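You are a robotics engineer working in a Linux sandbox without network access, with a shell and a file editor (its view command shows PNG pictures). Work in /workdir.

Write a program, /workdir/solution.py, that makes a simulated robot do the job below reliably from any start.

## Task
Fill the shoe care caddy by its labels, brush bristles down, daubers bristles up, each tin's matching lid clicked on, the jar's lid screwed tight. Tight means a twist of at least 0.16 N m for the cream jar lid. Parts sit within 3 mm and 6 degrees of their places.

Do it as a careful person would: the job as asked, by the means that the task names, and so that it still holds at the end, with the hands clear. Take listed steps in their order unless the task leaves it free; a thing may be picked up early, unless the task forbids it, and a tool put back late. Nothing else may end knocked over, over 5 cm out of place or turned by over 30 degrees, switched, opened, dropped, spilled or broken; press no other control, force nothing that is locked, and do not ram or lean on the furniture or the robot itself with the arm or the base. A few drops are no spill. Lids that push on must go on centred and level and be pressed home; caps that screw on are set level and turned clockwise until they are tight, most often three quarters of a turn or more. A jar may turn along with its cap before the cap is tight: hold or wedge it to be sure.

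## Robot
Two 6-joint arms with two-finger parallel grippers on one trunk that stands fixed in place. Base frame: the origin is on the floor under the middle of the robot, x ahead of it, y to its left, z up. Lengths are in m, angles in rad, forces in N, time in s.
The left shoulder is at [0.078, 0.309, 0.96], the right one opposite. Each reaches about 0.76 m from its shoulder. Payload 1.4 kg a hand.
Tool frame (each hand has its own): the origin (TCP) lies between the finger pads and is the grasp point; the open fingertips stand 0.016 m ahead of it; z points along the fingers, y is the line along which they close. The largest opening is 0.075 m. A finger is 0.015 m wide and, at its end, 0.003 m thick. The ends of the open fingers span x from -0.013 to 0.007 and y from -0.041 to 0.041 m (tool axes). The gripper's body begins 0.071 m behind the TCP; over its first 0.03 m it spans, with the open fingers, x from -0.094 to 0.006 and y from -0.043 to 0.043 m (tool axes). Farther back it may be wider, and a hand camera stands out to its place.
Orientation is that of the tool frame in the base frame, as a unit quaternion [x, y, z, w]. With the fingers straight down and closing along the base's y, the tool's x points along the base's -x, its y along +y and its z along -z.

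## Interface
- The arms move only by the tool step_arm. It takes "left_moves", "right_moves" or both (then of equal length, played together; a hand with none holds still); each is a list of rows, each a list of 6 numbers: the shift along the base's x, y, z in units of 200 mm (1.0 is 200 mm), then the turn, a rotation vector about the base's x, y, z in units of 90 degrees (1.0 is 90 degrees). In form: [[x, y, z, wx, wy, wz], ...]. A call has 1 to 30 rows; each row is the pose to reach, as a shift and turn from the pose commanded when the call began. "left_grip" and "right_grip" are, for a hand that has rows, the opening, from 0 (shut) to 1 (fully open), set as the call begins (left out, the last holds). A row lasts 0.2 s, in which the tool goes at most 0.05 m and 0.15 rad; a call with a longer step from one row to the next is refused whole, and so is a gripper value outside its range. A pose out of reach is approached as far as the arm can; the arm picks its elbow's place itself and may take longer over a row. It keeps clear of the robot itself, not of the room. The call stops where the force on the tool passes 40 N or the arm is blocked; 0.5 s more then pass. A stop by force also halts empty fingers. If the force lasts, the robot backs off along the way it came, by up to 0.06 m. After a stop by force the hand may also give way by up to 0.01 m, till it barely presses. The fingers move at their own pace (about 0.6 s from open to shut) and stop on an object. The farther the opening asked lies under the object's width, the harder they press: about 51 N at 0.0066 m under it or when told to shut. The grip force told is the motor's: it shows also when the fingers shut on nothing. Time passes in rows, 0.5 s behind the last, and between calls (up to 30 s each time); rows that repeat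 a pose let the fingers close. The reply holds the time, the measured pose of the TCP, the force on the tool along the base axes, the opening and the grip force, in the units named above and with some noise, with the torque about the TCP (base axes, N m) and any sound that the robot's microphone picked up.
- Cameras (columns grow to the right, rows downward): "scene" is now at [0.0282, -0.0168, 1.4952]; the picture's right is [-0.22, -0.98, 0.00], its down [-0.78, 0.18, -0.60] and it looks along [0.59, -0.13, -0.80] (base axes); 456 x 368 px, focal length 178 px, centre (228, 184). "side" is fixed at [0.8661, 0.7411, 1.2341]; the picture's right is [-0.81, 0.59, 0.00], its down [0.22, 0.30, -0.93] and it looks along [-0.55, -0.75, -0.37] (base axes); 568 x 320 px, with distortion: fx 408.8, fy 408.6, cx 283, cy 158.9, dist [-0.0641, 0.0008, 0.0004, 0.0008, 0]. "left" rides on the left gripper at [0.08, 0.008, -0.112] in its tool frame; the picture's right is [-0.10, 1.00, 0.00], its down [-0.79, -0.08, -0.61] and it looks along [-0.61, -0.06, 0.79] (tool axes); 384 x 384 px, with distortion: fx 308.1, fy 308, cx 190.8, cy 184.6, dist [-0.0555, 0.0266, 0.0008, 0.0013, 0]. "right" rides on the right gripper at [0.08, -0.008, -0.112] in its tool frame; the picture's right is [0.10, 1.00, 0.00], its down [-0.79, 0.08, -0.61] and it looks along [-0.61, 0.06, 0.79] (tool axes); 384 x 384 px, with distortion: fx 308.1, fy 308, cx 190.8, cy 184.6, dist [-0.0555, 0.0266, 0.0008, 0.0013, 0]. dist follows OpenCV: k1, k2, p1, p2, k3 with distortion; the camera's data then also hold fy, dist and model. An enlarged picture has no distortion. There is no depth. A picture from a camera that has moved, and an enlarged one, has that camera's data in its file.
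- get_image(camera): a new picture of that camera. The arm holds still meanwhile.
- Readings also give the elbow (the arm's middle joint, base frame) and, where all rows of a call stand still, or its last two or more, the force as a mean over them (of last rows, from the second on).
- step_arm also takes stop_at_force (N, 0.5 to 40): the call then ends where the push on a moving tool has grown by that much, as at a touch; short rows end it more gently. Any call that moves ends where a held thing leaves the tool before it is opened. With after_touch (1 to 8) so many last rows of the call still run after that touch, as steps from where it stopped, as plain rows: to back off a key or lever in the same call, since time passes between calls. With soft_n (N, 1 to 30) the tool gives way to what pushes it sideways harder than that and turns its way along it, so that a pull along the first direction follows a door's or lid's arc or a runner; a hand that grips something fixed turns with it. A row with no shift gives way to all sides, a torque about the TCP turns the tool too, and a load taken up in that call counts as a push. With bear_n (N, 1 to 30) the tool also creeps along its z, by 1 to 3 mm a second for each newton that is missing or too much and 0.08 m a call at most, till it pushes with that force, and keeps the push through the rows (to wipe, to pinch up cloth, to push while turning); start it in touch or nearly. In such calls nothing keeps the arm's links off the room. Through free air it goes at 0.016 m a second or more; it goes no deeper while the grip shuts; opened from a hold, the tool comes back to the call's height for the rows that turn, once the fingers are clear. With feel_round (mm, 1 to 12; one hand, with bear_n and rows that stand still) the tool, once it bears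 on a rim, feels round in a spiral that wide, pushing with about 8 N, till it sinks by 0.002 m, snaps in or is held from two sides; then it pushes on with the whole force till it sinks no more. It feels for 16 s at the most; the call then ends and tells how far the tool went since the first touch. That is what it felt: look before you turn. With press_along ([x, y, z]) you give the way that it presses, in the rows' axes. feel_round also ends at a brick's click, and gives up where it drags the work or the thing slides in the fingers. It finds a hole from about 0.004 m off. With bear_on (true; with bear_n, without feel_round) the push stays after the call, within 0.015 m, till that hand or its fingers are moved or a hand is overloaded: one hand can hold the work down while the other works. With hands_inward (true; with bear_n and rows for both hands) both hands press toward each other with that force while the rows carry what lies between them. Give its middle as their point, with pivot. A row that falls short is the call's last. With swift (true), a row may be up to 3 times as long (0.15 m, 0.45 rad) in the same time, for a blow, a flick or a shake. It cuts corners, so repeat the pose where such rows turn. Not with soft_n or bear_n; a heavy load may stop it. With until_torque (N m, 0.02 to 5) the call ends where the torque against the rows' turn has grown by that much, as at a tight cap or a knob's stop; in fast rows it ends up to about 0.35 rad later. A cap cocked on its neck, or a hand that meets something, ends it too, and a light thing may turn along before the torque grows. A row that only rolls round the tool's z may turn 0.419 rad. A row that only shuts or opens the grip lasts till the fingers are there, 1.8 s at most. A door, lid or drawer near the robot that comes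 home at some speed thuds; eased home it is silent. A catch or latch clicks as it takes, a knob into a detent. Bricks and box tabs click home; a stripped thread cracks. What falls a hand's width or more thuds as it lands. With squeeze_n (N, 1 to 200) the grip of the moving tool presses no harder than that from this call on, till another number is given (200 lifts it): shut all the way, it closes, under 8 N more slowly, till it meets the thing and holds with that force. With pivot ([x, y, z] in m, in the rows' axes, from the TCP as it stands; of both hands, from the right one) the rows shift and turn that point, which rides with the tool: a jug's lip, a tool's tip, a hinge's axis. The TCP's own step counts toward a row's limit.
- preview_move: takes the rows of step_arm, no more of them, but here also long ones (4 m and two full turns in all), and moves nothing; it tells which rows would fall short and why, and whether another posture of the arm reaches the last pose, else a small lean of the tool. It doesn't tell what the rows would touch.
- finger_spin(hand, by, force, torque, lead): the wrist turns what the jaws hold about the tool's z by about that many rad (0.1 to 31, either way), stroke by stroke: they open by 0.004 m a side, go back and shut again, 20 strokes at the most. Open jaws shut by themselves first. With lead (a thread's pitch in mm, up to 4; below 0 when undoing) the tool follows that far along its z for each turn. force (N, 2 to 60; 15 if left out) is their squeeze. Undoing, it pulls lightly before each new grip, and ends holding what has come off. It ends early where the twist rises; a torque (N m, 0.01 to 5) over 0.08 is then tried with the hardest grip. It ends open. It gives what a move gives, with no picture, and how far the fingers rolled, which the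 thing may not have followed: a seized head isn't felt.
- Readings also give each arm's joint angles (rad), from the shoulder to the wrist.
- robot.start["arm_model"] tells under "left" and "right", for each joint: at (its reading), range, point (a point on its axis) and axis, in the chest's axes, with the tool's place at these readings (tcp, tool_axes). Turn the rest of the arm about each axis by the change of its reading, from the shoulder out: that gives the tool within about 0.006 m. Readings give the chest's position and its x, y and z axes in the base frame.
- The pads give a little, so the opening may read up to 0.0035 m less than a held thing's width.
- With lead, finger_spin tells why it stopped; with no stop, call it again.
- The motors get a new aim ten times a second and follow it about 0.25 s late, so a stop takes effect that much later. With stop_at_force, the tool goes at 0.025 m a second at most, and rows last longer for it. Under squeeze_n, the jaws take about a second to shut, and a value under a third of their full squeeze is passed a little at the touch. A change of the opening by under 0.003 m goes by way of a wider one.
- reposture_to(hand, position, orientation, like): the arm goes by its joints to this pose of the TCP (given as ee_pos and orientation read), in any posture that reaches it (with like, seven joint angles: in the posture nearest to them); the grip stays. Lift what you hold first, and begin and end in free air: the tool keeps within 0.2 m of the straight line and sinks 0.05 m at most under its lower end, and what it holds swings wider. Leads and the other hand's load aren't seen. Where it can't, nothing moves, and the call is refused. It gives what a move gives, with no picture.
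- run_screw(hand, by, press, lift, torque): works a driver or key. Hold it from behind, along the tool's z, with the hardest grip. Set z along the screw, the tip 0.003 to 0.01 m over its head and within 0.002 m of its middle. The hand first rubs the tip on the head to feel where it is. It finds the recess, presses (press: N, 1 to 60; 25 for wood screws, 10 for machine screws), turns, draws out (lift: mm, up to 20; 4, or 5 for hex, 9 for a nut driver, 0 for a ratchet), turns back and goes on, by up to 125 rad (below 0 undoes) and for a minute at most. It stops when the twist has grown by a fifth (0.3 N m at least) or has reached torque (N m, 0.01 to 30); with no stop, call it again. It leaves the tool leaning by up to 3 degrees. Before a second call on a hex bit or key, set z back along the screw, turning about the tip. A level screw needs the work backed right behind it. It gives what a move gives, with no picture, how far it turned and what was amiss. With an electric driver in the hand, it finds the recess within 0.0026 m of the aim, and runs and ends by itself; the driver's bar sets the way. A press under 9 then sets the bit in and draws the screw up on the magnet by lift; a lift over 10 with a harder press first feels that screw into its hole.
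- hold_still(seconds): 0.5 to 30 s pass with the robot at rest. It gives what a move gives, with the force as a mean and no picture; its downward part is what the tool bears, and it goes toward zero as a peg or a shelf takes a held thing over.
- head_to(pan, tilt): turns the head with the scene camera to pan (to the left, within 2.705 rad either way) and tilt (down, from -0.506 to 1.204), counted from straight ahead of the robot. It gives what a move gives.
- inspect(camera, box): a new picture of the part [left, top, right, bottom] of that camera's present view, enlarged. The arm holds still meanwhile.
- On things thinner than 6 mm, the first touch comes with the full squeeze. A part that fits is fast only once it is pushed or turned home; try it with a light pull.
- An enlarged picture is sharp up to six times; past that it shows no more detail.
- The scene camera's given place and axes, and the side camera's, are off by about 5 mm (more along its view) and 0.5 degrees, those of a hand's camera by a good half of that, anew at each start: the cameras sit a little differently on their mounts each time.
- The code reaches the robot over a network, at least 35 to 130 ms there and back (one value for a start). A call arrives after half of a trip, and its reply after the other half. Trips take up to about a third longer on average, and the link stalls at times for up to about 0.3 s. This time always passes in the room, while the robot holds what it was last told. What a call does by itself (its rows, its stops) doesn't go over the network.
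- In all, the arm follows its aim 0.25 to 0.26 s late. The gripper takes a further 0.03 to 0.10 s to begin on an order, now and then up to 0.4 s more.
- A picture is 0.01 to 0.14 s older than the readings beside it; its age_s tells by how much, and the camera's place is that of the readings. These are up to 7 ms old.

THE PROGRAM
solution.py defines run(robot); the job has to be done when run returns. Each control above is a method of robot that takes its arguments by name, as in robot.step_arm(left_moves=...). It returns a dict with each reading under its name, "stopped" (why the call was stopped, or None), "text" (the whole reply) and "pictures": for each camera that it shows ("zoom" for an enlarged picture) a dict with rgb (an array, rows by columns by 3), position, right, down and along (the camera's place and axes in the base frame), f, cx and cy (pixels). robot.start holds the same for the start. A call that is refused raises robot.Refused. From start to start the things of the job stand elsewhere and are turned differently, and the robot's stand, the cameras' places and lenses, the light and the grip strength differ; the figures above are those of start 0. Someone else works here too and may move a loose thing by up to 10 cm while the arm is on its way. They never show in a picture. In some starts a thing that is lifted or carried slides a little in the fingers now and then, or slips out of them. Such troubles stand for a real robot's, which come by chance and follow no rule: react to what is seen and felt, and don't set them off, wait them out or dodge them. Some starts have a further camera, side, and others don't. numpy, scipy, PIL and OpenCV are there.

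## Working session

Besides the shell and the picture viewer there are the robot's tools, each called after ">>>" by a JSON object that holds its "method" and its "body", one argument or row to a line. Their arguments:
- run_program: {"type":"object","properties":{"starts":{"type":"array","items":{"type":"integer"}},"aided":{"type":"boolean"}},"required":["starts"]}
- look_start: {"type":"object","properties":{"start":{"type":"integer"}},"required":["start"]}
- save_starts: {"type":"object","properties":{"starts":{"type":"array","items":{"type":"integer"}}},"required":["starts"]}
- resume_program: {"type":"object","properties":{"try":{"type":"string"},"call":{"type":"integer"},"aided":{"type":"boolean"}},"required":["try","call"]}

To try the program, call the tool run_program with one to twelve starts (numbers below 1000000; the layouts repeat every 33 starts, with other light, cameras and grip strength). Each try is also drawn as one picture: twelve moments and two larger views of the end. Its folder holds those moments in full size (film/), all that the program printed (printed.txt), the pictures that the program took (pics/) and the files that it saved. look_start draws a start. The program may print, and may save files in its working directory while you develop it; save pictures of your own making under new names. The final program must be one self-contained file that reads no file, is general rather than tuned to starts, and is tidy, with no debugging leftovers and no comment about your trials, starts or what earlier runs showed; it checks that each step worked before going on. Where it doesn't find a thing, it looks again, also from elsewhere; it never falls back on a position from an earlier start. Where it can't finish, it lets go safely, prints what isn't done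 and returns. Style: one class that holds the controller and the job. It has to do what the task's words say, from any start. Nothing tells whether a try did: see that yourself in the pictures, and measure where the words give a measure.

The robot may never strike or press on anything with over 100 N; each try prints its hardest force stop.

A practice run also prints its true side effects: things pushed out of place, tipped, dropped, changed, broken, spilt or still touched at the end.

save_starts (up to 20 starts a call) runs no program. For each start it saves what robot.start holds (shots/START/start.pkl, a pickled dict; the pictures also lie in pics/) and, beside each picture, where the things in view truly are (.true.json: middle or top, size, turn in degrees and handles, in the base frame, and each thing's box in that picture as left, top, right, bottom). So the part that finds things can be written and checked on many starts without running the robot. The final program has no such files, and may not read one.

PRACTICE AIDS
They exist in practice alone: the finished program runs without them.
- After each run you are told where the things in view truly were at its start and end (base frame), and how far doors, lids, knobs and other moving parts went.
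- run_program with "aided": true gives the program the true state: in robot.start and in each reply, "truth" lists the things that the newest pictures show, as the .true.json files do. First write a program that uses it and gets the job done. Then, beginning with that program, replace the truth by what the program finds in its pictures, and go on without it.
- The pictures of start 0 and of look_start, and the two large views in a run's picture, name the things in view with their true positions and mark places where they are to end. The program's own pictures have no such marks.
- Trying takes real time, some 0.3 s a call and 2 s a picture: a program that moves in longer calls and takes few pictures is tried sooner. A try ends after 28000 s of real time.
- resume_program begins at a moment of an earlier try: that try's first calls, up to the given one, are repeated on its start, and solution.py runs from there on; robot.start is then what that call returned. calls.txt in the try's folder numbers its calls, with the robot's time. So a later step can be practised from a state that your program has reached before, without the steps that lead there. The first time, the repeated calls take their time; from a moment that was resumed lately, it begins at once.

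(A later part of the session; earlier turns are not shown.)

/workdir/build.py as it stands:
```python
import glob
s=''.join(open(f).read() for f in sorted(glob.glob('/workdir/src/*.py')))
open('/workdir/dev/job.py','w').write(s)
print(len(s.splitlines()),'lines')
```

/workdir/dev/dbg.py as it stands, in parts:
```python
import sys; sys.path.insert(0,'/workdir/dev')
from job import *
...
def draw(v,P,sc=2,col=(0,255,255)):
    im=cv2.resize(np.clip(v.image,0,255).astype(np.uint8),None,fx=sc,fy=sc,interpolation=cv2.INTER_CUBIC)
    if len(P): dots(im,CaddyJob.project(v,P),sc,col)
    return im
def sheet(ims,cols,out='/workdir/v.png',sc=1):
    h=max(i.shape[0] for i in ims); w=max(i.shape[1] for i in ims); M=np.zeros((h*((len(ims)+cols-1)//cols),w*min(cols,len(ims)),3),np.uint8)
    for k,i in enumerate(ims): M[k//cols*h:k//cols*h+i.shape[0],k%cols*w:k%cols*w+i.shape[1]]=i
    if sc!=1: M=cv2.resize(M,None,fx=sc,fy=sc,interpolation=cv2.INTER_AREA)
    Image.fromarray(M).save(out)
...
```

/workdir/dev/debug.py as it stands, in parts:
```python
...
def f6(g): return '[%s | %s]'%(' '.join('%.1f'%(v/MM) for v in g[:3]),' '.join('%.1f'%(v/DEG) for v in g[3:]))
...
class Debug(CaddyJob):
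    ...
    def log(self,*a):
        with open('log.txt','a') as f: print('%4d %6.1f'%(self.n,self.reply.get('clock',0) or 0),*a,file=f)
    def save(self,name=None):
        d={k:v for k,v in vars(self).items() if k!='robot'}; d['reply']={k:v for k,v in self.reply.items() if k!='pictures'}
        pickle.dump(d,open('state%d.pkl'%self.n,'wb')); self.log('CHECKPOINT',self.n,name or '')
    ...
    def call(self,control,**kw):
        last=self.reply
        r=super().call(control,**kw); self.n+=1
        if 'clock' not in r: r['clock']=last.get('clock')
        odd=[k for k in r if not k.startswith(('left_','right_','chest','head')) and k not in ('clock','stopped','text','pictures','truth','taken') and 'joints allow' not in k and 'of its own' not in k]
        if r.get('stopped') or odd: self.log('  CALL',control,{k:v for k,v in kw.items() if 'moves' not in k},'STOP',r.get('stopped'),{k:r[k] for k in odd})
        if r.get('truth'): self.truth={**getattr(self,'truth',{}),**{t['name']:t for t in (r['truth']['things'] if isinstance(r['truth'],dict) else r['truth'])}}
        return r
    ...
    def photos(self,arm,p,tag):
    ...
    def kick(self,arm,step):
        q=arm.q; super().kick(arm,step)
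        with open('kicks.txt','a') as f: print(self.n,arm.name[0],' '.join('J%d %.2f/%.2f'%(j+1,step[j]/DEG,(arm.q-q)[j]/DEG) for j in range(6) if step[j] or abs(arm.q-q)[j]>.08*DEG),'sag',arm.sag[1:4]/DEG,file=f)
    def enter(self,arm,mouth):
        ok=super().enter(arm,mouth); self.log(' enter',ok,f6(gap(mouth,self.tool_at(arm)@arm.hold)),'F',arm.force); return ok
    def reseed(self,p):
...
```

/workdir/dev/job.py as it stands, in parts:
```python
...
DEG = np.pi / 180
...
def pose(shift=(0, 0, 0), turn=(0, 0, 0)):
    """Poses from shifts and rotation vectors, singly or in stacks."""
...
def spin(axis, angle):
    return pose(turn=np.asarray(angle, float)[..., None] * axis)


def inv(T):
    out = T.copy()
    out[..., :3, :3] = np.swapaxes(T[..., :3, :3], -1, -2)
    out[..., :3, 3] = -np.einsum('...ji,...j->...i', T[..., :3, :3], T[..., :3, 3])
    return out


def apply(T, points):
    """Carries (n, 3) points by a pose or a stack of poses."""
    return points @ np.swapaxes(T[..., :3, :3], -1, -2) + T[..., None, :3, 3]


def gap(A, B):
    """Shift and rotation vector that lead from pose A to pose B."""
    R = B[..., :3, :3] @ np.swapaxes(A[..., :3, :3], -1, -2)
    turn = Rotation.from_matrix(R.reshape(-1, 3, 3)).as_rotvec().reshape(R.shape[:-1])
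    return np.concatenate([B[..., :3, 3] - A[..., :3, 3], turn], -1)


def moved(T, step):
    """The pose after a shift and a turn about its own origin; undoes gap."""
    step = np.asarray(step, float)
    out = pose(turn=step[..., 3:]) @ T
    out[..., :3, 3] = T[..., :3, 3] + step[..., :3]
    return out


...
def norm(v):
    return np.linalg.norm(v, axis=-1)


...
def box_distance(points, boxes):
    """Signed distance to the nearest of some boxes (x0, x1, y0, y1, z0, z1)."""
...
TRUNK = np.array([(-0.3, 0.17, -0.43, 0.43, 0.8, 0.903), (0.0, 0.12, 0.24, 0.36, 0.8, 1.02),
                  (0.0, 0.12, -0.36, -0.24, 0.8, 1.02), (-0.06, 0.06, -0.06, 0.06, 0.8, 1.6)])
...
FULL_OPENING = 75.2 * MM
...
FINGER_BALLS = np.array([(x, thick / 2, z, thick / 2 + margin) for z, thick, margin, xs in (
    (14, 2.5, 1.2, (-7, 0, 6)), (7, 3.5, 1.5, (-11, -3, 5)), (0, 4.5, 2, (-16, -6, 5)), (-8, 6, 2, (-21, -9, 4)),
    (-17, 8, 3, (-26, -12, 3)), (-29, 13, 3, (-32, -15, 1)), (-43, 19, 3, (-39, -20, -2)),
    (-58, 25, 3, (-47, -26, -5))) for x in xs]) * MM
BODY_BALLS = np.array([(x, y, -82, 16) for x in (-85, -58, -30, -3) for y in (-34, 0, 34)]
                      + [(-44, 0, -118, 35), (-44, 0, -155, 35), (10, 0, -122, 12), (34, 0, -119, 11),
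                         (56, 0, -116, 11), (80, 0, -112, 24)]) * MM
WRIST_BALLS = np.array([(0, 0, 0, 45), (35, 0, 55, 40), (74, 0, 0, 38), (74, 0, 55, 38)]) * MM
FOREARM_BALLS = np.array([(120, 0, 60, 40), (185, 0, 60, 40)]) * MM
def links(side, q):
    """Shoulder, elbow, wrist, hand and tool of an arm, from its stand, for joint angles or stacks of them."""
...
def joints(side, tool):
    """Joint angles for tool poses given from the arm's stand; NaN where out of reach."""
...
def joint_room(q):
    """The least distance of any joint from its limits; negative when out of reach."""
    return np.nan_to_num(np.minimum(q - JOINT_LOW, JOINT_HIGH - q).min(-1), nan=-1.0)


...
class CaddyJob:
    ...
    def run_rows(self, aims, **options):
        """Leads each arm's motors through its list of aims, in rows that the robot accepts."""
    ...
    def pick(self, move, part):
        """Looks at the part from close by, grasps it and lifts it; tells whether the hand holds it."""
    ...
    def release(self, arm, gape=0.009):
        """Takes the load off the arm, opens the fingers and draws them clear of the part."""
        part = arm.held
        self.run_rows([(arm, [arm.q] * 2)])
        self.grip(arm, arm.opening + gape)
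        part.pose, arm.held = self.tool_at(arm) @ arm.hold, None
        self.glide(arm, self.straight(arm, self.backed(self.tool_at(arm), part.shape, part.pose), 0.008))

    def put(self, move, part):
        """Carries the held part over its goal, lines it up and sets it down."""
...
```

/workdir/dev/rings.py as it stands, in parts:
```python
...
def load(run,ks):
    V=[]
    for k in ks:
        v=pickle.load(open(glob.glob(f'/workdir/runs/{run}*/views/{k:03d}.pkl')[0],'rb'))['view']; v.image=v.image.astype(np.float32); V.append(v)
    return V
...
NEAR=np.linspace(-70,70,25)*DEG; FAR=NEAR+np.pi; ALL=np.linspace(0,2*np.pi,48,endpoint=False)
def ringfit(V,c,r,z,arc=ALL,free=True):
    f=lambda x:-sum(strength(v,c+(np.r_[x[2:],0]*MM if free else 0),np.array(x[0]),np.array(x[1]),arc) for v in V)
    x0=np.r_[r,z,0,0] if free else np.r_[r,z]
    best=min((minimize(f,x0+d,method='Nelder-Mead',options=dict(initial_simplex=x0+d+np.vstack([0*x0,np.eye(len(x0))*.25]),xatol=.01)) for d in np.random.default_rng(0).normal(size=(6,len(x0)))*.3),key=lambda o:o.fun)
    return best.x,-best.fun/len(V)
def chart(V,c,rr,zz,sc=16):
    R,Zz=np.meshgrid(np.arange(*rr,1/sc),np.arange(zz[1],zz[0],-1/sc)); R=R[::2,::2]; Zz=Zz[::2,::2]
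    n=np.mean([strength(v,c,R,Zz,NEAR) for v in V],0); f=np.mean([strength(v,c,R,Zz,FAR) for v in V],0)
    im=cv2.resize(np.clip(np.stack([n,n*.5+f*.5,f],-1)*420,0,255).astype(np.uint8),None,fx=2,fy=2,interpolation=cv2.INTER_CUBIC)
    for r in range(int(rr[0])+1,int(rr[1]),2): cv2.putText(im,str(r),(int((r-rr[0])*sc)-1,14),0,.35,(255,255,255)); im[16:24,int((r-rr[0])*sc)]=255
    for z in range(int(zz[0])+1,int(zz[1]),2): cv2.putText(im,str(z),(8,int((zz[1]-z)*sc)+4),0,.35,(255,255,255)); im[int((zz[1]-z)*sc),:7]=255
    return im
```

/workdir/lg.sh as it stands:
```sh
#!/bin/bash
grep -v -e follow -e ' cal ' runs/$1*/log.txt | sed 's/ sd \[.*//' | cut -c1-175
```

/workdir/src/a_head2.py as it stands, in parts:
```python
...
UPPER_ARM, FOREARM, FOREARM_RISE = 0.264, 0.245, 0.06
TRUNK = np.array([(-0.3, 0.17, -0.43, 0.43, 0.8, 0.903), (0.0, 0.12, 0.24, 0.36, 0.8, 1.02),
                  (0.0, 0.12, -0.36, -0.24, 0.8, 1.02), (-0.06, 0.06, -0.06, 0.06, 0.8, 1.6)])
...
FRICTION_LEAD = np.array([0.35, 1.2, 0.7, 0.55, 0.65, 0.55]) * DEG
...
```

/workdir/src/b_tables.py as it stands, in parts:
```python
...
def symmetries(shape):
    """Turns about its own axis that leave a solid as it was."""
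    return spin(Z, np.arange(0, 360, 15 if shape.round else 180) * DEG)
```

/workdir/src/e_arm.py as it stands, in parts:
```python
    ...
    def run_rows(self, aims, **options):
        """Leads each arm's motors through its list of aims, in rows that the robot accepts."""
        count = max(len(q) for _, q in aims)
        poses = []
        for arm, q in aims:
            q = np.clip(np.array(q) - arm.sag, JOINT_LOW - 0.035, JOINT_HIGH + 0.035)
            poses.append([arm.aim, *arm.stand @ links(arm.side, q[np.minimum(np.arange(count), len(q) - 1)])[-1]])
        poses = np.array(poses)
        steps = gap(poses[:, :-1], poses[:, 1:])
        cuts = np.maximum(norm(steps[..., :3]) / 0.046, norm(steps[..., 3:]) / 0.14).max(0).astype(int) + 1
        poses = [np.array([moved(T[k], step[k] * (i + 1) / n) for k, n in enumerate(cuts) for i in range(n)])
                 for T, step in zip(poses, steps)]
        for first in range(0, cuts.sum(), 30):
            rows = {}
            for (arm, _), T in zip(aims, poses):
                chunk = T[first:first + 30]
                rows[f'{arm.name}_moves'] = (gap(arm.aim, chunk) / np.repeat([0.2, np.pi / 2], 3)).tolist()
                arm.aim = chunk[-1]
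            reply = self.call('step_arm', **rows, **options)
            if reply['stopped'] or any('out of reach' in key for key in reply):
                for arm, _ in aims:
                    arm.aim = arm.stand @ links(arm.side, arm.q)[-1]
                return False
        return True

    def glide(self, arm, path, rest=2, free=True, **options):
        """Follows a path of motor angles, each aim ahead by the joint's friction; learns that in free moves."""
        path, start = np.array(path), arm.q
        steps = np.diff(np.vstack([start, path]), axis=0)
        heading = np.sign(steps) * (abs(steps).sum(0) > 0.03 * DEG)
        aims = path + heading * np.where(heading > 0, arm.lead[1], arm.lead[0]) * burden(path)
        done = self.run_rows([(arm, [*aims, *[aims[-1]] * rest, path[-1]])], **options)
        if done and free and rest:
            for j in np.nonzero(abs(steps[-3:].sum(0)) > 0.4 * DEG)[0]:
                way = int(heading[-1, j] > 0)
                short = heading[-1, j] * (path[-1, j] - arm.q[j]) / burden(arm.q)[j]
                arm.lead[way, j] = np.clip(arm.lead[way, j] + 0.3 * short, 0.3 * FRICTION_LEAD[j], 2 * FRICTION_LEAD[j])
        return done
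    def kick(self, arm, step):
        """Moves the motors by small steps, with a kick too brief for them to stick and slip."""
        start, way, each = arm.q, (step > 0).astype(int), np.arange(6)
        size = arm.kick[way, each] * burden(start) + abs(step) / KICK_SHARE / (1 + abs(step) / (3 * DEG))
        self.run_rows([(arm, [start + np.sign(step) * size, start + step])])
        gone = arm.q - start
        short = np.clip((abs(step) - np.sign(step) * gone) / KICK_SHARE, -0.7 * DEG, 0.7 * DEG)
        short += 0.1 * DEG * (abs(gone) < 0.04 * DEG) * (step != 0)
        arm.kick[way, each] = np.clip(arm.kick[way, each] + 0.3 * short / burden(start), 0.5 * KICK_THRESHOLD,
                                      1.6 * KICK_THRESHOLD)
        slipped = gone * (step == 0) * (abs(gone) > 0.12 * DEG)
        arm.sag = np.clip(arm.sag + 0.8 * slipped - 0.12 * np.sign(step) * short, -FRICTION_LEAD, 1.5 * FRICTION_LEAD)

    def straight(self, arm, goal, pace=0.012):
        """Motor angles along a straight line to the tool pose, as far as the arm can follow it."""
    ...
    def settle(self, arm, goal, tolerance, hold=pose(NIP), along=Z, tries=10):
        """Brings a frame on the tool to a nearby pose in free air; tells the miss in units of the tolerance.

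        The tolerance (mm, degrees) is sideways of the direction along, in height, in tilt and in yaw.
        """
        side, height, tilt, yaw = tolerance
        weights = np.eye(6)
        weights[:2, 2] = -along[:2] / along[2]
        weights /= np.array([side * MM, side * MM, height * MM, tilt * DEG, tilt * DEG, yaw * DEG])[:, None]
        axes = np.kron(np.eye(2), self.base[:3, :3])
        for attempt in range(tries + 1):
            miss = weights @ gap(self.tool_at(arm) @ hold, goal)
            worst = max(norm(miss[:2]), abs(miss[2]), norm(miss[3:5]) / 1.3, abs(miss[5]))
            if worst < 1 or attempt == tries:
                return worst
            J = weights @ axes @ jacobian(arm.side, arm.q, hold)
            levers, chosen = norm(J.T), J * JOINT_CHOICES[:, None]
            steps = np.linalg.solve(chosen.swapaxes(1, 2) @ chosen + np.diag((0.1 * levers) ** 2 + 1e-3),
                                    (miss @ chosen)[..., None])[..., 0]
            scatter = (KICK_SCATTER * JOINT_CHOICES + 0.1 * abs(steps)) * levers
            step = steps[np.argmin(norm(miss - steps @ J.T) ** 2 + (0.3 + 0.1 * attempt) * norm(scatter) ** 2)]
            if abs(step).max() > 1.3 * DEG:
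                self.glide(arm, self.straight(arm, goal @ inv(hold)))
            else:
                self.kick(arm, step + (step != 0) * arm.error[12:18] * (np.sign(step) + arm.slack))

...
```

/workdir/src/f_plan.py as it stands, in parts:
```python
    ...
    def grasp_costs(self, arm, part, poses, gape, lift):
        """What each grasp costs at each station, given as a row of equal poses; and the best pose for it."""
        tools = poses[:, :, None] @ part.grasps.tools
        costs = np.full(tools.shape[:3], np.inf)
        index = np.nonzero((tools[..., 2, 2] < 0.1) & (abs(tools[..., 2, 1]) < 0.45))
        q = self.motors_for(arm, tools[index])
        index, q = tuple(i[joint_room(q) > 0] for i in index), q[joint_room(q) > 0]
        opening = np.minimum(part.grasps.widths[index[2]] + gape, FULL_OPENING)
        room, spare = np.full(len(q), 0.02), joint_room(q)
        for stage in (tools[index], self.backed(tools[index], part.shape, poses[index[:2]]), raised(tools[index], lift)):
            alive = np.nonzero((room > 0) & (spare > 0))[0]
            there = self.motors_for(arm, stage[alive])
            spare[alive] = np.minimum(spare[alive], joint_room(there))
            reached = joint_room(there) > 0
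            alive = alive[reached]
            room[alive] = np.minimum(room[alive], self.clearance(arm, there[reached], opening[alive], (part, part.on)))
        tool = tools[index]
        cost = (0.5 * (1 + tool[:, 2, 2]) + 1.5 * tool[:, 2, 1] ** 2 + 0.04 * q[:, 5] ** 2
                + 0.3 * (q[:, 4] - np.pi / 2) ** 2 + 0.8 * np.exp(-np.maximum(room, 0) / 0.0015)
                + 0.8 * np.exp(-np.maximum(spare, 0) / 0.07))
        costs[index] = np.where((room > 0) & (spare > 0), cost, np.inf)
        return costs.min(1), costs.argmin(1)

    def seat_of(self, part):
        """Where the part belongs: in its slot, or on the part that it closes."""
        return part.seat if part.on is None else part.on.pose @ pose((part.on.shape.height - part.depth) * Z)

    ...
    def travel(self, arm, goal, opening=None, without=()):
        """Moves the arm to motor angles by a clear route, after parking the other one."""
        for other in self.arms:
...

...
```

View /workdir/start0/pics/000_side.png

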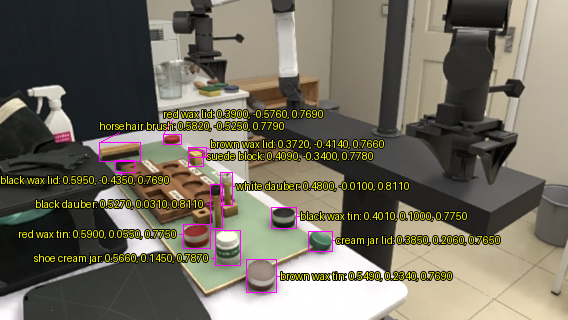

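```bash
cd /workdir && cat > solution.py <<'EOF'
import sys; sys.path.insert(0,'/workdir/dev')
from debug import *
def run(robot):
    J=Debug(robot); rng=np.random.default_rng(1); out=[]
    for arm in J.arms: arm.error=arm.error*0
    def rows(arm,poses):
        G=gap(arm.aim,np.array(poses)); return (G/np.repeat([.2,np.pi/2],3)).tolist()
    n=0
    while n<360:
        arm=J.arms[n%2]
        p=np.array([rng.uniform(.17,.33),rng.uniform(-.55,.5),rng.uniform(.765,.86)])
        head=np.arctan2(p[1]-.3*arm.side,p[0]-.06)
        T=pose(p,(head+rng.uniform(-2,2))*Z)@spin(Y,rng.uniform(-60,60)*DEG)@spin(X,rng.normal()*8*DEG)@FINGERS_DOWN
        A=pose((.12,0,.05))@T; B=pose((-.03,0,0))@T
        line=np.array([moved(A,gap(A,B)*t) for t in np.linspace(0,1,8)])
        q=joints(arm.side,inv(arm.stand)@line)
        if joint_room(q).min()<.03: continue
        hi=arm.stand@links(arm.side,(arm.q+q[0])/2-[0,.35,0,0,0,0])[-1]
        qs=np.linspace(arm.q,q[0],6)[1:-1]-np.array([0,.3,0,0,0,0])
        P=list(arm.stand@links(arm.side,qs)[-1])+[A,B]
        try: r=robot.preview_move(**{arm.name+'_moves':rows(arm,P)})
        except robot.Refused as e: out.append((arm.side,A,B,'REF '+str(e))); n+=1; continue
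        out.append((arm.side,A,B,r['text'])); n+=1
    pickle.dump(out,open('prev.pkl','wb'))
    print([k for k in r]); print(out[-1][3][:600])
EOF
```

```text
(no output)
```

>>> {"method": "run_program", "body": {
  "starts": [3]
}}

```text
start 3: the program ran to its end; ended at 29 s after 360 calls; force stops 0; side effects: none; picture: runs/022_start3/film.png
truly, at the start (base frame, m): black wax tin middle [0.316, 0.099, 0.775], turned -11.0 degrees; brown wax tin middle [0.364, 0.274, 0.771], turned 45.0 degrees; red wax tin middle [0.426, 0.119, 0.775], turned 89.0 degrees; shoe cream jar middle [0.448, 0.233, 0.787], turned -59.0 degrees; horsehair brush middle [0.438, -0.499, 0.779], turned -72.0 degrees; suede block middle [0.255, -0.542, 0.778], turned 139.0 degrees; black dauber middle [0.395, 0.04, 0.811], turned -90.0 degrees; white dauber middle [0.282, 0.033, 0.811], turned 179.0 degrees; black wax lid middle [0.445, -0.385, 0.769], turned -90.0 degrees; brown wax lid middle [0.219, -0.32, 0.765], turned -163.0 degrees; red wax lid middle [0.345, -0.496, 0.769], turned 35.0 degrees; cream jar lid middle [0.241, 0.271, 0.764], turned -61.0 degrees; shoe care caddy middle [0.385, -0.15, 0.782], turned -90.0 degrees; shoe care work board middle [0.365, -0.15, 0.768], turned -90.0 degrees; loose side post middle [0.661, -0.105, 0.926], turned -112.0 degrees; lower side post middle [0.641, -0.2, 0.832], turned -88.0 degrees
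truly, at the end (base frame, m): black wax tin middle [0.316, 0.099, 0.775], turned -11.0 degrees; brown wax tin middle [0.364, 0.274, 0.771], turned 45.0 degrees; red wax tin middle [0.426, 0.119, 0.775], turned 89.0 degrees; shoe cream jar middle [0.448, 0.233, 0.787], turned -59.0 degrees; horsehair brush middle [0.438, -0.499, 0.779], turned -72.0 degrees; suede block middle [0.255, -0.542, 0.778], turned 139.0 degrees; black dauber middle [0.395, 0.04, 0.811], turned -90.0 degrees; white dauber middle [0.282, 0.033, 0.811], turned 179.0 degrees; black wax lid middle [0.445, -0.385, 0.769], turned -90.0 degrees; brown wax lid middle [0.219, -0.32, 0.765], turned -163.0 degrees; red wax lid middle [0.345, -0.496, 0.769], turned 35.0 degrees; cream jar lid middle [0.241, 0.271, 0.764], turned -61.0 degrees; shoe care caddy middle [0.385, -0.15, 0.782], turned -90.0 degrees; shoe care work board middle [0.365, -0.15, 0.768], turned -90.0 degrees; loose side post middle [0.661, -0.105, 0.926], turned -112.0 degrees; lower side post middle [0.641, -0.2, 0.832], turned -88.0 degrees
['stopped', 'text', 'every row is in reach', 'pictures']
every row is in reach
```

```bash
cd /workdir && cat > dev/p1.py <<'EOF'
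from dbg import *
import re, collections
out=pickle.load(open('/workdir/runs/022_start3/prev.pkl','rb'))
print(collections.Counter(re.sub(r'[\d.]+','#',o[3])[:200] for o in out).most_common(8))
EOF
python dev/p1.py
```

```text
[('every row is in reach', 144), ("left hand would fall short: row # (row #: the arm would meet the robot's body; short by # m and # rad; no clear posture reaches the last pose from here)", 42), ("right hand would fall short: row # (row #: the arm would meet the robot's body; short by # m and # rad; no clear posture reaches the last pose from here)", 37), ('left hand would fall short: row #, # (row #: the arm would meet the other arm; short by # m and # rad; no clear posture reaches the last pose from here)', 13), ('right hand would fall short: row #, #, #, #, # (row #: the arm would meet the other arm; short by # m and # rad; no clear posture reaches the last pose from here)', 11), ("right hand would fall short: row # (row #: the arm would meet the robot's body; short by # m and # rad; no clear posture reaches the last pose from here; it does with the tool turned by [-#, #, -#] ra", 10), ("left hand would fall short: row # (row #: the arm would meet the robot's body; short by # m and # rad; no clear posture reaches the last pose from here; it does with the tool turned by [-#, #, -#] rad", 9), ('right hand would fall short: row #, # (row #: the arm would meet the other arm; short by # m and # rad; no clear posture reaches the last pose from here)', 9)]
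```

```bash
cd /workdir && cat > dev/p1.py <<'EOF'
from dbg import *
import re, collections
from scipy.optimize import least_squares
out=pickle.load(open('/workdir/runs/022_start3/prev.pkl','rb'))
D=[]
for side,A,B,t in out:
    if t.startswith('every'): D.append((side,B,0))
    else:
        m=re.search(r"short: row 6 \(row 6: the arm would meet the robot's body; short by ([\d.]+) m",t)
        if m: D.append((side,pose((float(m[1]),0,0))@moved(B,gap(B,A)*0)if 0 else moved(B,gap(B,A)*float(m[1])/norm(gap(B,A)[:3])),1))
print(len(D),sum(d[2] for d in D))
def balls(side,T):
    stand=pose((.06,.3*side,.96)); q=joints(side,inv(stand)@T); _,elbow,wrist,_,tool=[stand@l for l in links(side,q)]
    f=FINGER_BALLS[:,:3]+FULL_OPENING/2*Y
    G=[(tool,f,FINGER_BALLS),(tool,f*(1,-1,1),FINGER_BALLS),(tool,BODY_BALLS[:,:3],BODY_BALLS),(wrist,WRIST_BALLS[:,:3],WRIST_BALLS),(elbow,FOREARM_BALLS[:,:3],FOREARM_BALLS)]
    c=np.concatenate([apply(T,p) for T,p,_ in G]); r=np.concatenate([b[:,3] for _,_,b in G]); return c,r
nf=2*len(FINGER_BALLS)
res=[]
for side,T,hit in D:
    c,r=balls(side,T); d=box_distance(c,TRUNK[:1])-r; d2=box_distance(c,TRUNK[1:])-r
    k=d.argmin(); res.append((hit,d.min()*1000,k-nf,d2.min()*1000,*c[k]*1000))
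res=np.array(res)
H=res[res[:,0]==1]; F=res[res[:,0]==0]
H=H[np.argsort(-H[:,1])]
print('hit'); print(H[:45,1:].round()); print(np.percentile(H[:,1],[0,10,50,90,100]))
print('free'); print(F[np.argsort(F[:,1])][:25,1:].round())
pickle.dump(D,open('/workdir/dev/p1.pkl','wb'))
EOF
python dev/p1.py
```

```text
264 120
hit
[[  17.   17.    8.  152.  289.  944.]
 [  15.  -22.   -0.  187. -297.  817.]
 [  15.   17.   -2.  142.  257.  942.]
 [   5.  -27.   61.  191.  389.  850.]
 [   4.   -3.  108.  190.  112.  817.]
 [   3.    0.   76.  189.  146.  872.]
 [   2.   -3.   64.  188.  185.  837.]
 [   2.   -3.   52.  188. -362.  831.]
 [   1.  -27.   51.  187. -246.  847.]
 [  -0.    0.   53.  186. -414.  859.]
 [  -0.   17.   51.  194.  229.  828.]
 [  -1.    0.   87.  185.  114.  849.]
 [  -1.  -27.   64.  184.  408.  797.]
 [  -2.   17.   68.  192.  109.  812.]
 [  -2.  -27.   92.  184. -122.  858.]
 [  -2.   20.   93.  203.   59.  917.]
 [  -3.    2.   90.  183. -106.  857.]
 [  -3.  -27.   70.  171. -442.  808.]
 [  -4.   -1.   79.  181.  434.  846.]
 [  -4.   17.  106.  190.  -73.  829.]
 [  -4.   -3.   54.  181. -403.  879.]
 [  -5.   -1.   29.  181. -329.  852.]
 [  -5.   -1.   45.  181.  289.  809.]
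 [  -5.  -46.   64.  167.  182.  804.]
 [  -5.  -25.   55.  180.  191.  846.]
 [  -5.  -22.   62.  167. -195.  804.]
 [  -5.   17.   68.  189. -421.  853.]
 [  -5.  -22.   50.  167. -213.  815.]
 [  -6.  -46.   45.  167.  231.  854.]
 [  -6.  -46.   31.  167.  425.  808.]
 [  -6.   -3.   44.  180. -334.  838.]
 [  -6.   -7.   56.  174.  414.  807.]
 [  -6.   -1.   44.  180. -362.  860.]
 [  -6.   -1.   44.  180.  338.  839.]
 [  -6.   -7.   42.  174.  242.  804.]
 [  -6.   -7.  -12.  174. -295.  826.]
 [  -6.   17.  -12.  132. -260.  921.]
 [  -6.   13.   79.  187.  -90.  927.]
 [  -6.  -25.   23.  179. -184.  841.]
 [  -6.  -25.   47.  179. -380.  856.]
 [  -6.  -46.  104.  166.   35.  816.]
 [  -6.    0.   53.  180. -418.  882.]
 [  -6.   -2.   77.  177. -436.  862.]
 [  -6.   -3.   97.  179.   56.  864.]
 [  -7.   -1.   44.  179.  368.  849.]]
[-58.35 -27.28 -10.47  -0.92  17.34]
free
[[ -56.   17.   67.  132.  139.  871.]
 [ -50.   17.   13.  143.  211.  877.]
 [ -44.   17.   43.  123.   82.  883.]
 [ -43.   17.    7.  141.  382.  884.]
 [ -35.   17.   31.  159. -408.  868.]
 [ -34.   17.   13.  157. -333.  893.]
 [ -31.   17.   -3.  141. -330.  896.]
 [ -29.   17.   75.  136.  142.  898.]
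 [ -28.   17.   20.  104.  -63.  899.]
 [ -28.   17.   22.  166. -242.  889.]
 [ -28.   17.   20.  164. -287.  899.]
 [ -27.   17.   43.   71. -427.  867.]
 [ -26.   17.   44.   82.  428.  884.]
 [ -25.   17.   76.  160.  -37.  902.]
 [ -23.   17.   68.  151.   70.  904.]
 [ -21.   14.   -5.  156. -421.  879.]
 [ -21.   17.   18.  162.  276.  906.]
 [ -20.   17.   55.  174. -182.  902.]
 [ -19.   17.   32.  157. -402.  908.]
 [ -17.   17.   28.  172. -334.  909.]
 [ -16.   17.    4.  133.  215.  911.]
 [ -16.   17.   34.  178. -324.  870.]
 [ -12.   17.   85.  182.  150.  853.]
 [ -12.   17.    1.  145.  317.  915.]
 [ -10.   17.   70.  174.  437.  914.]]
```

```bash
cd /workdir && cat > solution.py <<'EOF'
import sys; sys.path.insert(0,'/workdir/dev')
from debug import *
import re
def run(robot):
    J=Debug(robot); arm=J.arms[1]
    for a in J.arms: a.error=a.error*0; a.sag=a.sag*0
    def read(): return arm.stand@links(arm.side,arm.q)[-1]
    def probe(tag):
        o=[]
        for T in (pose((.1,-.2,.85))@FINGERS_DOWN@spin(Z,np.pi/2),pose((.9,-.3,.8))@FINGERS_DOWN,pose((.06,-1.1,.8),-np.pi/2*Z)@FINGERS_DOWN,pose((.4,-.3,1.6))@FINGERS_DOWN):
            mid=pose((.35,-.2,.85))@FINGERS_DOWN@spin(Z,np.pi/2) if T[0,3]==.1 else arm.aim
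            t=robot.preview_move(right_moves=(gap(arm.aim,np.array([mid,T]))/np.repeat([.2,np.pi/2],3)).tolist())['text']
            o.append(re.findall(r'short by ([\d.]+) m and ([\d.]+)',t))
        print(tag,o,'aim-read',f6(gap(read(),arm.aim)),J.reply.get('clock'))
    probe('start')
    A=pose((.3,-.3,.9))@FINGERS_DOWN
    J.run_rows([(arm,[joints(-1,inv(arm.stand)@A)]*3)]); probe('moved')
    def repost(T):
        r=J.call('reposture_to',hand='right',position=T[:3,3].tolist(),orientation=Rotation.from_matrix(T[:3,:3]).as_quat().tolist(),like=np.insert(arm.q,2,0).tolist()); arm.aim=T; return r
    q=arm.q; r=repost(read()); print((arm.q-q)/DEG); probe('reposture')
    q=arm.q; r=repost(read()); print((arm.q-q)/DEG); probe('reposture')
    B=pose((.24,-.2,.85))@FINGERS_DOWN@spin(Z,np.pi/2)
    J.run_rows([(arm,[joints(-1,inv(arm.stand)@B)]*3)]); probe('moved')
    C=pose((-.04,0,0))@B; J.run_rows([(arm,[joints(-1,inv(arm.stand)@C)]*3)]); print([v for k,v in J.reply.items() if 'reach' in k],read()[:3,3]); probe('short')
    q=arm.q
    try: r=repost(read()); print((arm.q-q)/DEG); probe('reposture')
    except robot.Refused as e: print(e)
    q=arm.q
    try: r=repost(pose((.02,0,.01))@read()); print((arm.q-q)/DEG); probe('reposture')
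    except robot.Refused as e: print(e)
EOF
```

```text
(no output)
```

>>> {"method": "run_program", "body": {
  "starts": [0]
}}

```text
start 0: the program ran to its end; ended at 12 s after 39 calls; force stops 0; side effects: none; picture: runs/023_start0/film.png
truly, at the start (base frame, m): black wax tin middle [0.401, 0.1, 0.775], turned 66.0 degrees; brown wax tin middle [0.549, 0.234, 0.769], turned 134.0 degrees; red wax tin middle [0.59, 0.055, 0.775], turned -90.0 degrees; shoe cream jar middle [0.566, 0.145, 0.787], turned -94.0 degrees; horsehair brush middle [0.582, -0.525, 0.779], turned 173.0 degrees; suede block middle [0.409, -0.34, 0.778], turned -85.0 degrees; black dauber middle [0.527, 0.031, 0.811], turned -115.0 degrees; white dauber middle [0.48, -0.01, 0.811], turned -90.0 degrees; black wax lid middle [0.595, -0.435, 0.769], turned -90.0 degrees; brown wax lid middle [0.372, -0.414, 0.766], turned -88.0 degrees; red wax lid middle [0.39, -0.576, 0.769], turned -29.0 degrees; cream jar lid middle [0.385, 0.206, 0.765], turned 171.0 degrees
truly, at the end (base frame, m): black wax tin middle [0.401, 0.1, 0.775], turned 66.0 degrees; brown wax tin middle [0.549, 0.234, 0.769], turned 134.0 degrees; red wax tin middle [0.59, 0.055, 0.775], turned -90.0 degrees; shoe cream jar middle [0.566, 0.145, 0.787], turned -94.0 degrees; horsehair brush middle [0.582, -0.525, 0.779], turned 173.0 degrees; suede block middle [0.409, -0.34, 0.778], turned -85.0 degrees; black dauber middle [0.527, 0.031, 0.811], turned -115.0 degrees; white dauber middle [0.48, -0.01, 0.811], turned -90.0 degrees; black wax lid middle [0.595, -0.435, 0.769], turned -90.0 degrees; brown wax lid middle [0.372, -0.414, 0.766], turned -88.0 degrees; red wax lid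 middle [0.39, -0.576, 0.769], turned -29.0 degrees; cream jar lid middle [0.385, 0.206, 0.765], turned 171.0 degrees; shoe care work board middle [0.515, -0.2, 0.768], turned -90.0 degrees; shoe care caddy middle [0.535, -0.2, 0.782], turned -90.0 degrees
start [[('0.109', '0.0')], [('0.439', '0.0')], [('0.378', '0.89')], [('0.611', '0.017')]] aim-read [0.0 0.0 0.0 | 0.0 0.0 0.0] 0.0
moved [[('0.109', '0.0')], [('0.373', '0.0')], [('0.344', '0.646')], [('0.573', '0.0')]] aim-read [-0.8 0.5 -5.2 | -0.4 0.7 -0.6] 2.4
[-0.06 -0.03  0.01  0.   -0.05  0.15]
reposture [[('0.109', '0.0')], [('0.373', '0.017')], [('0.345', '0.646')], [('0.571', '0.017')]] aim-read [0.0 -0.0 -0.1 | -0.1 0.0 0.2] 3.5
[0. 0. 0. 0. 0. 0.]
reposture [[('0.11', '0.0')], [('0.373', '0.0')], [('0.345', '0.646')], [('0.571', '0.017')]] aim-read [0.0 0.0 0.0 | 0.0 0.0 0.0] 4.7
moved [[('0.109', '0.0')], [('0.349', '0.82')], [('0.772', '0.0')], [('0.584', '1.187')]] aim-read [-0.6 -0.3 -0.5 | -0.3 -0.7 -0.5] 8.4
["row 1 (row 1: the arm would meet the robot's body; short by 0.009 m and 0.0 rad)"] [ 0.22 -0.2   0.85]
short [[('0.118', '0.0')], [('0.342', '0.768')], [('0.915', '0.017')], [('0.591', '1.187')]] aim-read [0.0 0.0 0.0 | 0.0 0.0 0.0] 9.6
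[ 0.01 -0.08  0.18  0.24 -0.08  0.57]
reposture [[('0.11', '0.0')], [('0.349', '0.768')], [('0.876', '0.017')], [('0.589', '1.187')]] aim-read [1.5 0.4 0.5 | 0.0 -0.3 0.6] 10.7
[-1.63  2.89 -3.94  0.59  0.01 -1.31]
reposture [[('0.109', '0.0')], [('0.351', '0.82')], [('0.782', '0.017')], [('0.585', '1.187')]] aim-read [2.1 -0.8 2.1 | -0.1 0.5 0.3] 11.9
```

```bash
cd /workdir
python - <<'EOF'
import re
def sub(f,a,b,n=1):
    s=open(f).read(); assert s.count(a)>=1,(f,a); open(f,'w').write(s.replace(a,b) if n==0 else s.replace(a,b,n))
sub('src/a_head2.py',"(-0.3, 0.17, -0.43, 0.43, 0.8, 0.903)","(-0.3, 0.182, -0.44, 0.44, 0.8, 0.928)")
sub('src/e_arm.py',"""                for arm, _ in aims:
                    arm.aim = arm.stand @ links(arm.side, arm.q)[-1]
                return False
        return True
""","""                for arm, _ in aims:
                    self.reset_aim(arm)
                return False
        return True

    def reset_aim(self, arm):
        \"\"\"Commands the pose at which the arm stands, after a call that has left its aim elsewhere.\"\"\"
        for away in (0.0, 0.005, 0.015, 0.03):
            arm.aim = pose((away, 0, away)) @ arm.stand @ links(arm.side, arm.q)[-1]
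            try:
                self.call('reposture_to', hand=arm.name, position=arm.aim[:3, 3].tolist(),
                          orientation=Rotation.from_matrix(arm.aim[:3, :3]).as_quat().tolist(),
                          like=np.insert(arm.q, 2, 0).tolist())
                return
            except self.robot.Refused:
                arm.aim = arm.stand @ links(arm.side, arm.q)[-1]
""")
sub('src/e_arm.py',"""        self.run_rows([(arm, [start + np.sign(step) * size, start + step])])
""","""        if not self.run_rows([(arm, [start + np.sign(step) * size, start + step])]):
            return False
""")
sub('src/e_arm.py',"""-FRICTION_LEAD, 1.5 * FRICTION_LEAD)
""","""-FRICTION_LEAD, 1.5 * FRICTION_LEAD)
        return True
""")
sub('src/e_arm.py',"""        for attempt in range(tries + 1):
""","""        free = True
        for attempt in range(tries + 1):
""")
sub('src/e_arm.py',"if worst < 1 or attempt == tries:","if worst < 1 or attempt == tries or not free:")
sub('src/e_arm.py',"                self.glide(arm, self.straight(arm, goal @ inv(hold)))","                free = self.glide(arm, self.straight(arm, goal @ inv(hold)))")
sub('src/e_arm.py',"                self.kick(arm, step +","                free = self.kick(arm, step +")
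sub('src/f_plan.py',"""        cost = (0.5 * (1 + tool[:, 2, 2]) + 1.5 * tool[:, 2, 1] ** 2 + 0.04 * q[:, 5] ** 2
                + 0.3 * (q[:, 4] - np.pi / 2) ** 2 + 0.8 * np.exp(-np.maximum(room, 0) / 0.0015)
                + 0.8 * np.exp(-np.maximum(spare, 0) / 0.07))""","""        cost = (0.5 * (1 + tool[:, 2, 2]) + 3 * abs(tool[:, 2, 1]) + 0.04 * q[:, 5] ** 2
                + 0.3 * (q[:, 4] - np.pi / 2) ** 2 + 6 * np.maximum(q[:, 0] - 0.9, 0)
                + 0.8 * np.exp(-np.maximum(room, 0) / 0.0015) + 0.8 * np.exp(-np.maximum(spare, 0) / 0.07))""")
sub('dev/debug.py',"q=arm.q; super().kick(arm,step)\n","q=arm.q; ok=super().kick(arm,step)\n")
sub('dev/debug.py',"'sag',arm.sag[1:4]/DEG,file=f)\n","'sag',arm.sag[1:4]/DEG,file=f)\n        return ok\n")
sub('dev/debug.py',"q=arm.q; ok=super().kick","q=arm.q; ok=super().kick")
EOF
python build.py
cat > solution.py <<'EOF'
import sys; sys.path.insert(0,'/workdir/dev')
from debug import *
def run(robot):
    J=Debug.load(robot,'020_start3',313)
    P={p.name:p for p in J.parts}; P['red lid'].pose=J.seat_of(P['red lid'])
    p=P['jar lid']
    full=p.grasps; pitch=np.degrees(np.arctan2(-full.tools[:,2,0],-full.tools[:,2,2]))
    J.log(pitch)
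    # relay by the left arm
    arm=J.arms[0]; same=symmetries(p.shape); st=(p.pose@same)[None]; go=(pose((-.12,-.02,0))@same)[None]
    c1,k1=J.grasp_costs(arm,p,st,.018,.015); c2,k2=J.grasp_costs(arm,p,go,.014,.015); g=np.argmin(c1[0]+c2[0]+full.costs)
    m=Record(arm=arm,grasp=g,start=st[0,k1[0,g]],goal=go[0,k2[0,g]],home=False); J.log(pitch[g],c1[0,g],c2[0,g])
    J.log(J.pick(m,p)); J.log(J.put(m,p)); J.release(arm)
    J.travel(J.arms[1],J.arms[1].q)
    J.photos(J.arms[1],p,'cap')
    J.save()
EOF
```

```text
1347 lines
```

>>> {"method": "resume_program", "body": {
  "try": "020_start3",
  "call": 313,
  "aided": true
}}

```text
start 3: the program ran to its end; ended at 582 s after 42 calls; force stops 0; side effects: none; picture: runs/024_start3/film.png
truly, at the start (base frame, m): black wax tin middle [0.316, 0.099, 0.775], turned -11.0 degrees; brown wax tin middle [0.364, 0.274, 0.771], turned 45.0 degrees; red wax tin middle [0.426, 0.119, 0.775], turned 89.0 degrees; shoe cream jar middle [0.448, 0.233, 0.787], turned -59.0 degrees; horsehair brush middle [0.438, -0.499, 0.779], turned -72.0 degrees; suede block middle [0.255, -0.542, 0.778], turned 139.0 degrees; black dauber middle [0.395, 0.04, 0.811], turned -90.0 degrees; white dauber middle [0.282, 0.033, 0.811], turned 179.0 degrees; black wax lid middle [0.445, -0.385, 0.769], turned -90.0 degrees; brown wax lid middle [0.219, -0.32, 0.765], turned -163.0 degrees; red wax lid middle [0.345, -0.496, 0.769], turned 35.0 degrees; cream jar lid middle [0.241, 0.271, 0.764], turned -61.0 degrees; shoe care caddy middle [0.385, -0.15, 0.782], turned -90.0 degrees; shoe care work board middle [0.365, -0.15, 0.768], turned -90.0 degrees; loose side post middle [0.661, -0.105, 0.926], turned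 -112.0 degrees; lower side post middle [0.641, -0.2, 0.832], turned -88.0 degrees
truly, at the end (base frame, m): black wax tin middle [0.349, -0.039, 0.785], turned -14.0 degrees; brown wax tin middle [0.349, -0.112, 0.785], turned -96.0 degrees; shoe cream jar middle [0.349, -0.262, 0.797], turned -105.0 degrees; horsehair brush middle [0.447, -0.069, 0.789], turned 90.0 degrees; suede block middle [0.449, -0.172, 0.788], turned -90.0 degrees; black dauber middle [0.395, 0.04, 0.811], turned -90.0 degrees; white dauber middle [0.282, 0.033, 0.811], turned 179.0 degrees; black wax lid middle [0.445, -0.385, 0.769], turned -90.0 degrees; brown wax lid middle [0.219, -0.32, 0.765], turned -163.0 degrees; red wax lid middle [0.349, -0.187, 0.794], turned 89.0 degrees; cream jar lid middle [0.267, -0.169, 0.769], turned 59.0 degrees; shoe care work board middle [0.365, -0.15, 0.768], turned -90.0 degrees; shoe care caddy middle [0.385, -0.15, 0.782], turned -90.0 degrees; lower side post middle [0.641, -0.2, 0.832], turned -88.0 degrees; loose side post middle [0.661, -0.105, 0.926], turned -112.0 degrees; lower side post middle [0.634, 0.042, 0.832], turned -88.0 degrees
```

```bash
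cd /workdir && ./lg.sh 024 | tail -n +3; cat dev/rings.py; cat dev/t1.py | head -40
```

```text
  -20.  -30.  -40.  -50.  -60.  -70.  -80.  -90. -100. -110. -120. -130. -140. -150. -160. -170.]
 313  490.8 20.000000000000004 0.3332428522439183 2.299664834598018
 318  505.8  judged jar lid merit 1.59 sup 0.76 n 66 [0.2 0.0 1.4 | 0.8 -5.3 1.6] (-143.8 418.7 -3.3 t17.1)
 320  508.5  settle 0.1 in 2 miss [0.2 0.1 1.1 | 0.2 0.0 -0.1]
 323  512.7  settle 0.2 in 2 miss [-0.0 0.1 0.1 | 0.2 0.3 -0.1]
 324  514.7  grip 0.0 -> 45.1 50.1
 325  516.0 True
 330  534.2  hold jar lid sup 0.67 n 39 change [-0.2 -0.0 0.1 | 0.1 -1.0 -0.1] (-118.3 -16.2 9.7 t1.5) true [-118.  -17.   17.] t1 y58.0 est-true [-0.1  0.7  0.7]
 333  537.3  settle 0.6 in 3 miss [1.3 -0.2 1.7 | 0.2 0.0 0.0]
 334  539.1  lower stopped 0.0 above (-119.2 -20.2 0.0 t0.0) F [ 3.5 -7.5  3.4] [ 0.08  0.09 -0.01]
 334  539.1 True
 336  541.4  grip 54.1 -> 53.8 0.1
 346  568.0 photo cap 60
 351  576.5 photo cap 62
 355  581.8 photo cap 64
 355  581.8 CHECKPOINT 355 
from dbg import *
from scipy.optimize import minimize
def load(run,ks):
    V=[]
    for k in ks:
        v=pickle.load(open(glob.glob(f'/workdir/runs/{run}*/views/{k:03d}.pkl')[0],'rb'))['view']; v.image=v.image.astype(np.float32); V.append(v)
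    return V
def strength(v,c,r,z,arc):
    """r,z arrays (mm) -> mean contrast across the ring"""
    e=v.camera[:3,3]-c; a=np.arctan2(e[1],e[0])+arc
    P=c+np.stack(np.broadcast_arrays(r[...,None]*np.cos(a),r[...,None]*np.sin(a),z[...,None]+0*a),-1)*MM
    u=CaddyJob.project(v,P); t=unit(CaddyJob.project(v,P+1e-4*np.stack([-np.sin(a),np.cos(a),0*a],-1))-u); n=t[...,::-1]*[1,-1]
    A,B=CaddyJob.sample(v.image,u+n*.8),CaddyJob.sample(v.image,u-n*.8)
    s=norm(A-B)/(norm(A+B)/2+60); return (s/(s+.15)).mean(-1)
NEAR=np.linspace(-70,70,25)*DEG; FAR=NEAR+np.pi; ALL=np.linspace(0,2*np.pi,48,endpoint=False)
def ringfit(V,c,r,z,arc=ALL,free=True):
    f=lambda x:-sum(strength(v,c+(np.r_[x[2:],0]*MM if free else 0),np.array(x[0]),np.array(x[1]),arc) for v in V)
    x0=np.r_[r,z,0,0] if free else np.r_[r,z]
    best=min((minimize(f,x0+d,method='Nelder-Mead',options=dict(initial_simplex=x0+d+np.vstack([0*x0,np.eye(len(x0))*.25]),xatol=.01)) for d in np.random.default_rng(0).normal(size=(6,len(x0)))*.3),key=lambda o:o.fun)
    return best.x,-best.fun/len(V)
def chart(V,c,rr,zz,sc=16):
    R,Zz=np.meshgrid(np.arange(*rr,1/sc),np.arange(zz[1],zz[0],-1/sc)); R=R[::2,::2]; Zz=Zz[::2,::2]
    n=np.mean([strength(v,c,R,Zz,NEAR) for v in V],0); f=np.mean([strength(v,c,R,Zz,FAR) for v in V],0)
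    im=cv2.resize(np.clip(np.stack([n,n*.5+f*.5,f],-1)*420,0,255).astype(np.uint8),None,fx=2,fy=2,interpolation=cv2.INTER_CUBIC)
    for r in range(int(rr[0])+1,int(rr[1]),2): cv2.putText(im,str(r),(int((r-rr[0])*sc)-1,14),0,.35,(255,255,255)); im[16:24,int((r-rr[0])*sc)]=255
    for z in range(int(zz[0])+1,int(zz[1]),2): cv2.putText(im,str(z),(8,int((zz[1]-z)*sc)+4),0,.35,(255,255,255)); im[int((zz[1]-z)*sc),:7]=255
    return im
from dbg import *
a=pickle.load(open('/workdir/runs/008_start4/objs.pkl','rb')); b=pickle.load(open('/workdir/runs/009_start26/objs.pkl','rb'))
J=job(0); ims=[]; SH={NAMES[p.name]:p.shape for p in J.parts}; E=[(4,e) for e in a[-7:]]+[(26,e) for e in b]
for k in map(int,sys.argv[1:]):
    s,e=E[k]; t=things(s)[e['tag']]; sh=SH[e['tag']]; v=J.view_of(e['pic'],campose(e['pic']))
    px=v.image.reshape(-1,3); g=px[(px[:,1]>px[:,0]*1.03)&(px[:,1]>px[:,2]*1.1)&(px[:,1]>90)&(px[:,1]<px[:,0]*1.3)]; v.gain=np.array([137,158,125])/np.median(g,0)
    T=pose(t['centre'])@spin(Y,-t['tilt']*DEG)@spin(Z,t['yaw']*DEG)@pose([0,0,-sh.height/2])
    f=max((J.fit_shape([v],sh,T,[9,9,6,3,3,3],fixtures=False) for k in range(6)),key=lambda f:f.support)
    f=J.fit_shape([v],sh,f.pose,[1,1,2,1,1,1],fixtures=False)
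    print(e['tag'],'%.2f'%f.support,f.count)
    O=outline(sh,f.pose,v.camera[:3,3]); O=picked(O,J.visible(v,O.points,[(sh,f.pose)],False)); im=draw(v,O.points,3)
    u=J.project(v,O.points)*3; c=(u.min(0)+u.max(0))/2; x0,y0=np.clip(c-390,0,1152-780).astype(int); ims.append(im[y0:y0+780,x0:x0+780])
sheet(ims,2)
```

```bash
cd /workdir && cat > dev/r2.py <<'EOF'
from rings import *
V=load('024',[60,62,64]); c=np.array([-118.5,-19.5,0])*MM
for r,z,arc in ((23,0.5,NEAR),(22.8,14.5,ALL),(21,16,ALL)):
    print(r,z,ringfit(V,c,r,z,arc))
x,_=ringfit(V,c,22.8,14.5,ALL); c=c+np.r_[x[2:],0]*MM
A=chart(V,c,(12,27),(-3,19))
W=load('021',[58,60,62,64]); c2=np.array([-36.5,-37,25.5])*MM
x,_=ringfit(W,c2,28.4,13.5,ALL); print(x); c2=c2+np.r_[x[2:],0]*MM
B=chart(W,c2,(18,33),(-3,19))
sheet([draw(v,[],1) for v in V]+[A,B,draw(W[0],[],1)],3)
EOF
cd dev && python r2.py
```

```text
23 0.5 (array([23.43,  0.8 ,  0.5 , -0.06]), np.float64(0.45273029804229736))
22.8 14.5 (array([22.89, 15.05,  0.42, -0.05]), np.float64(0.40984904766082764))
21 16 (array([22.24, 16.93, -0.22, -0.16]), np.float64(0.3759726683298747))
[27.96 14.26  0.48 -0.15]
```

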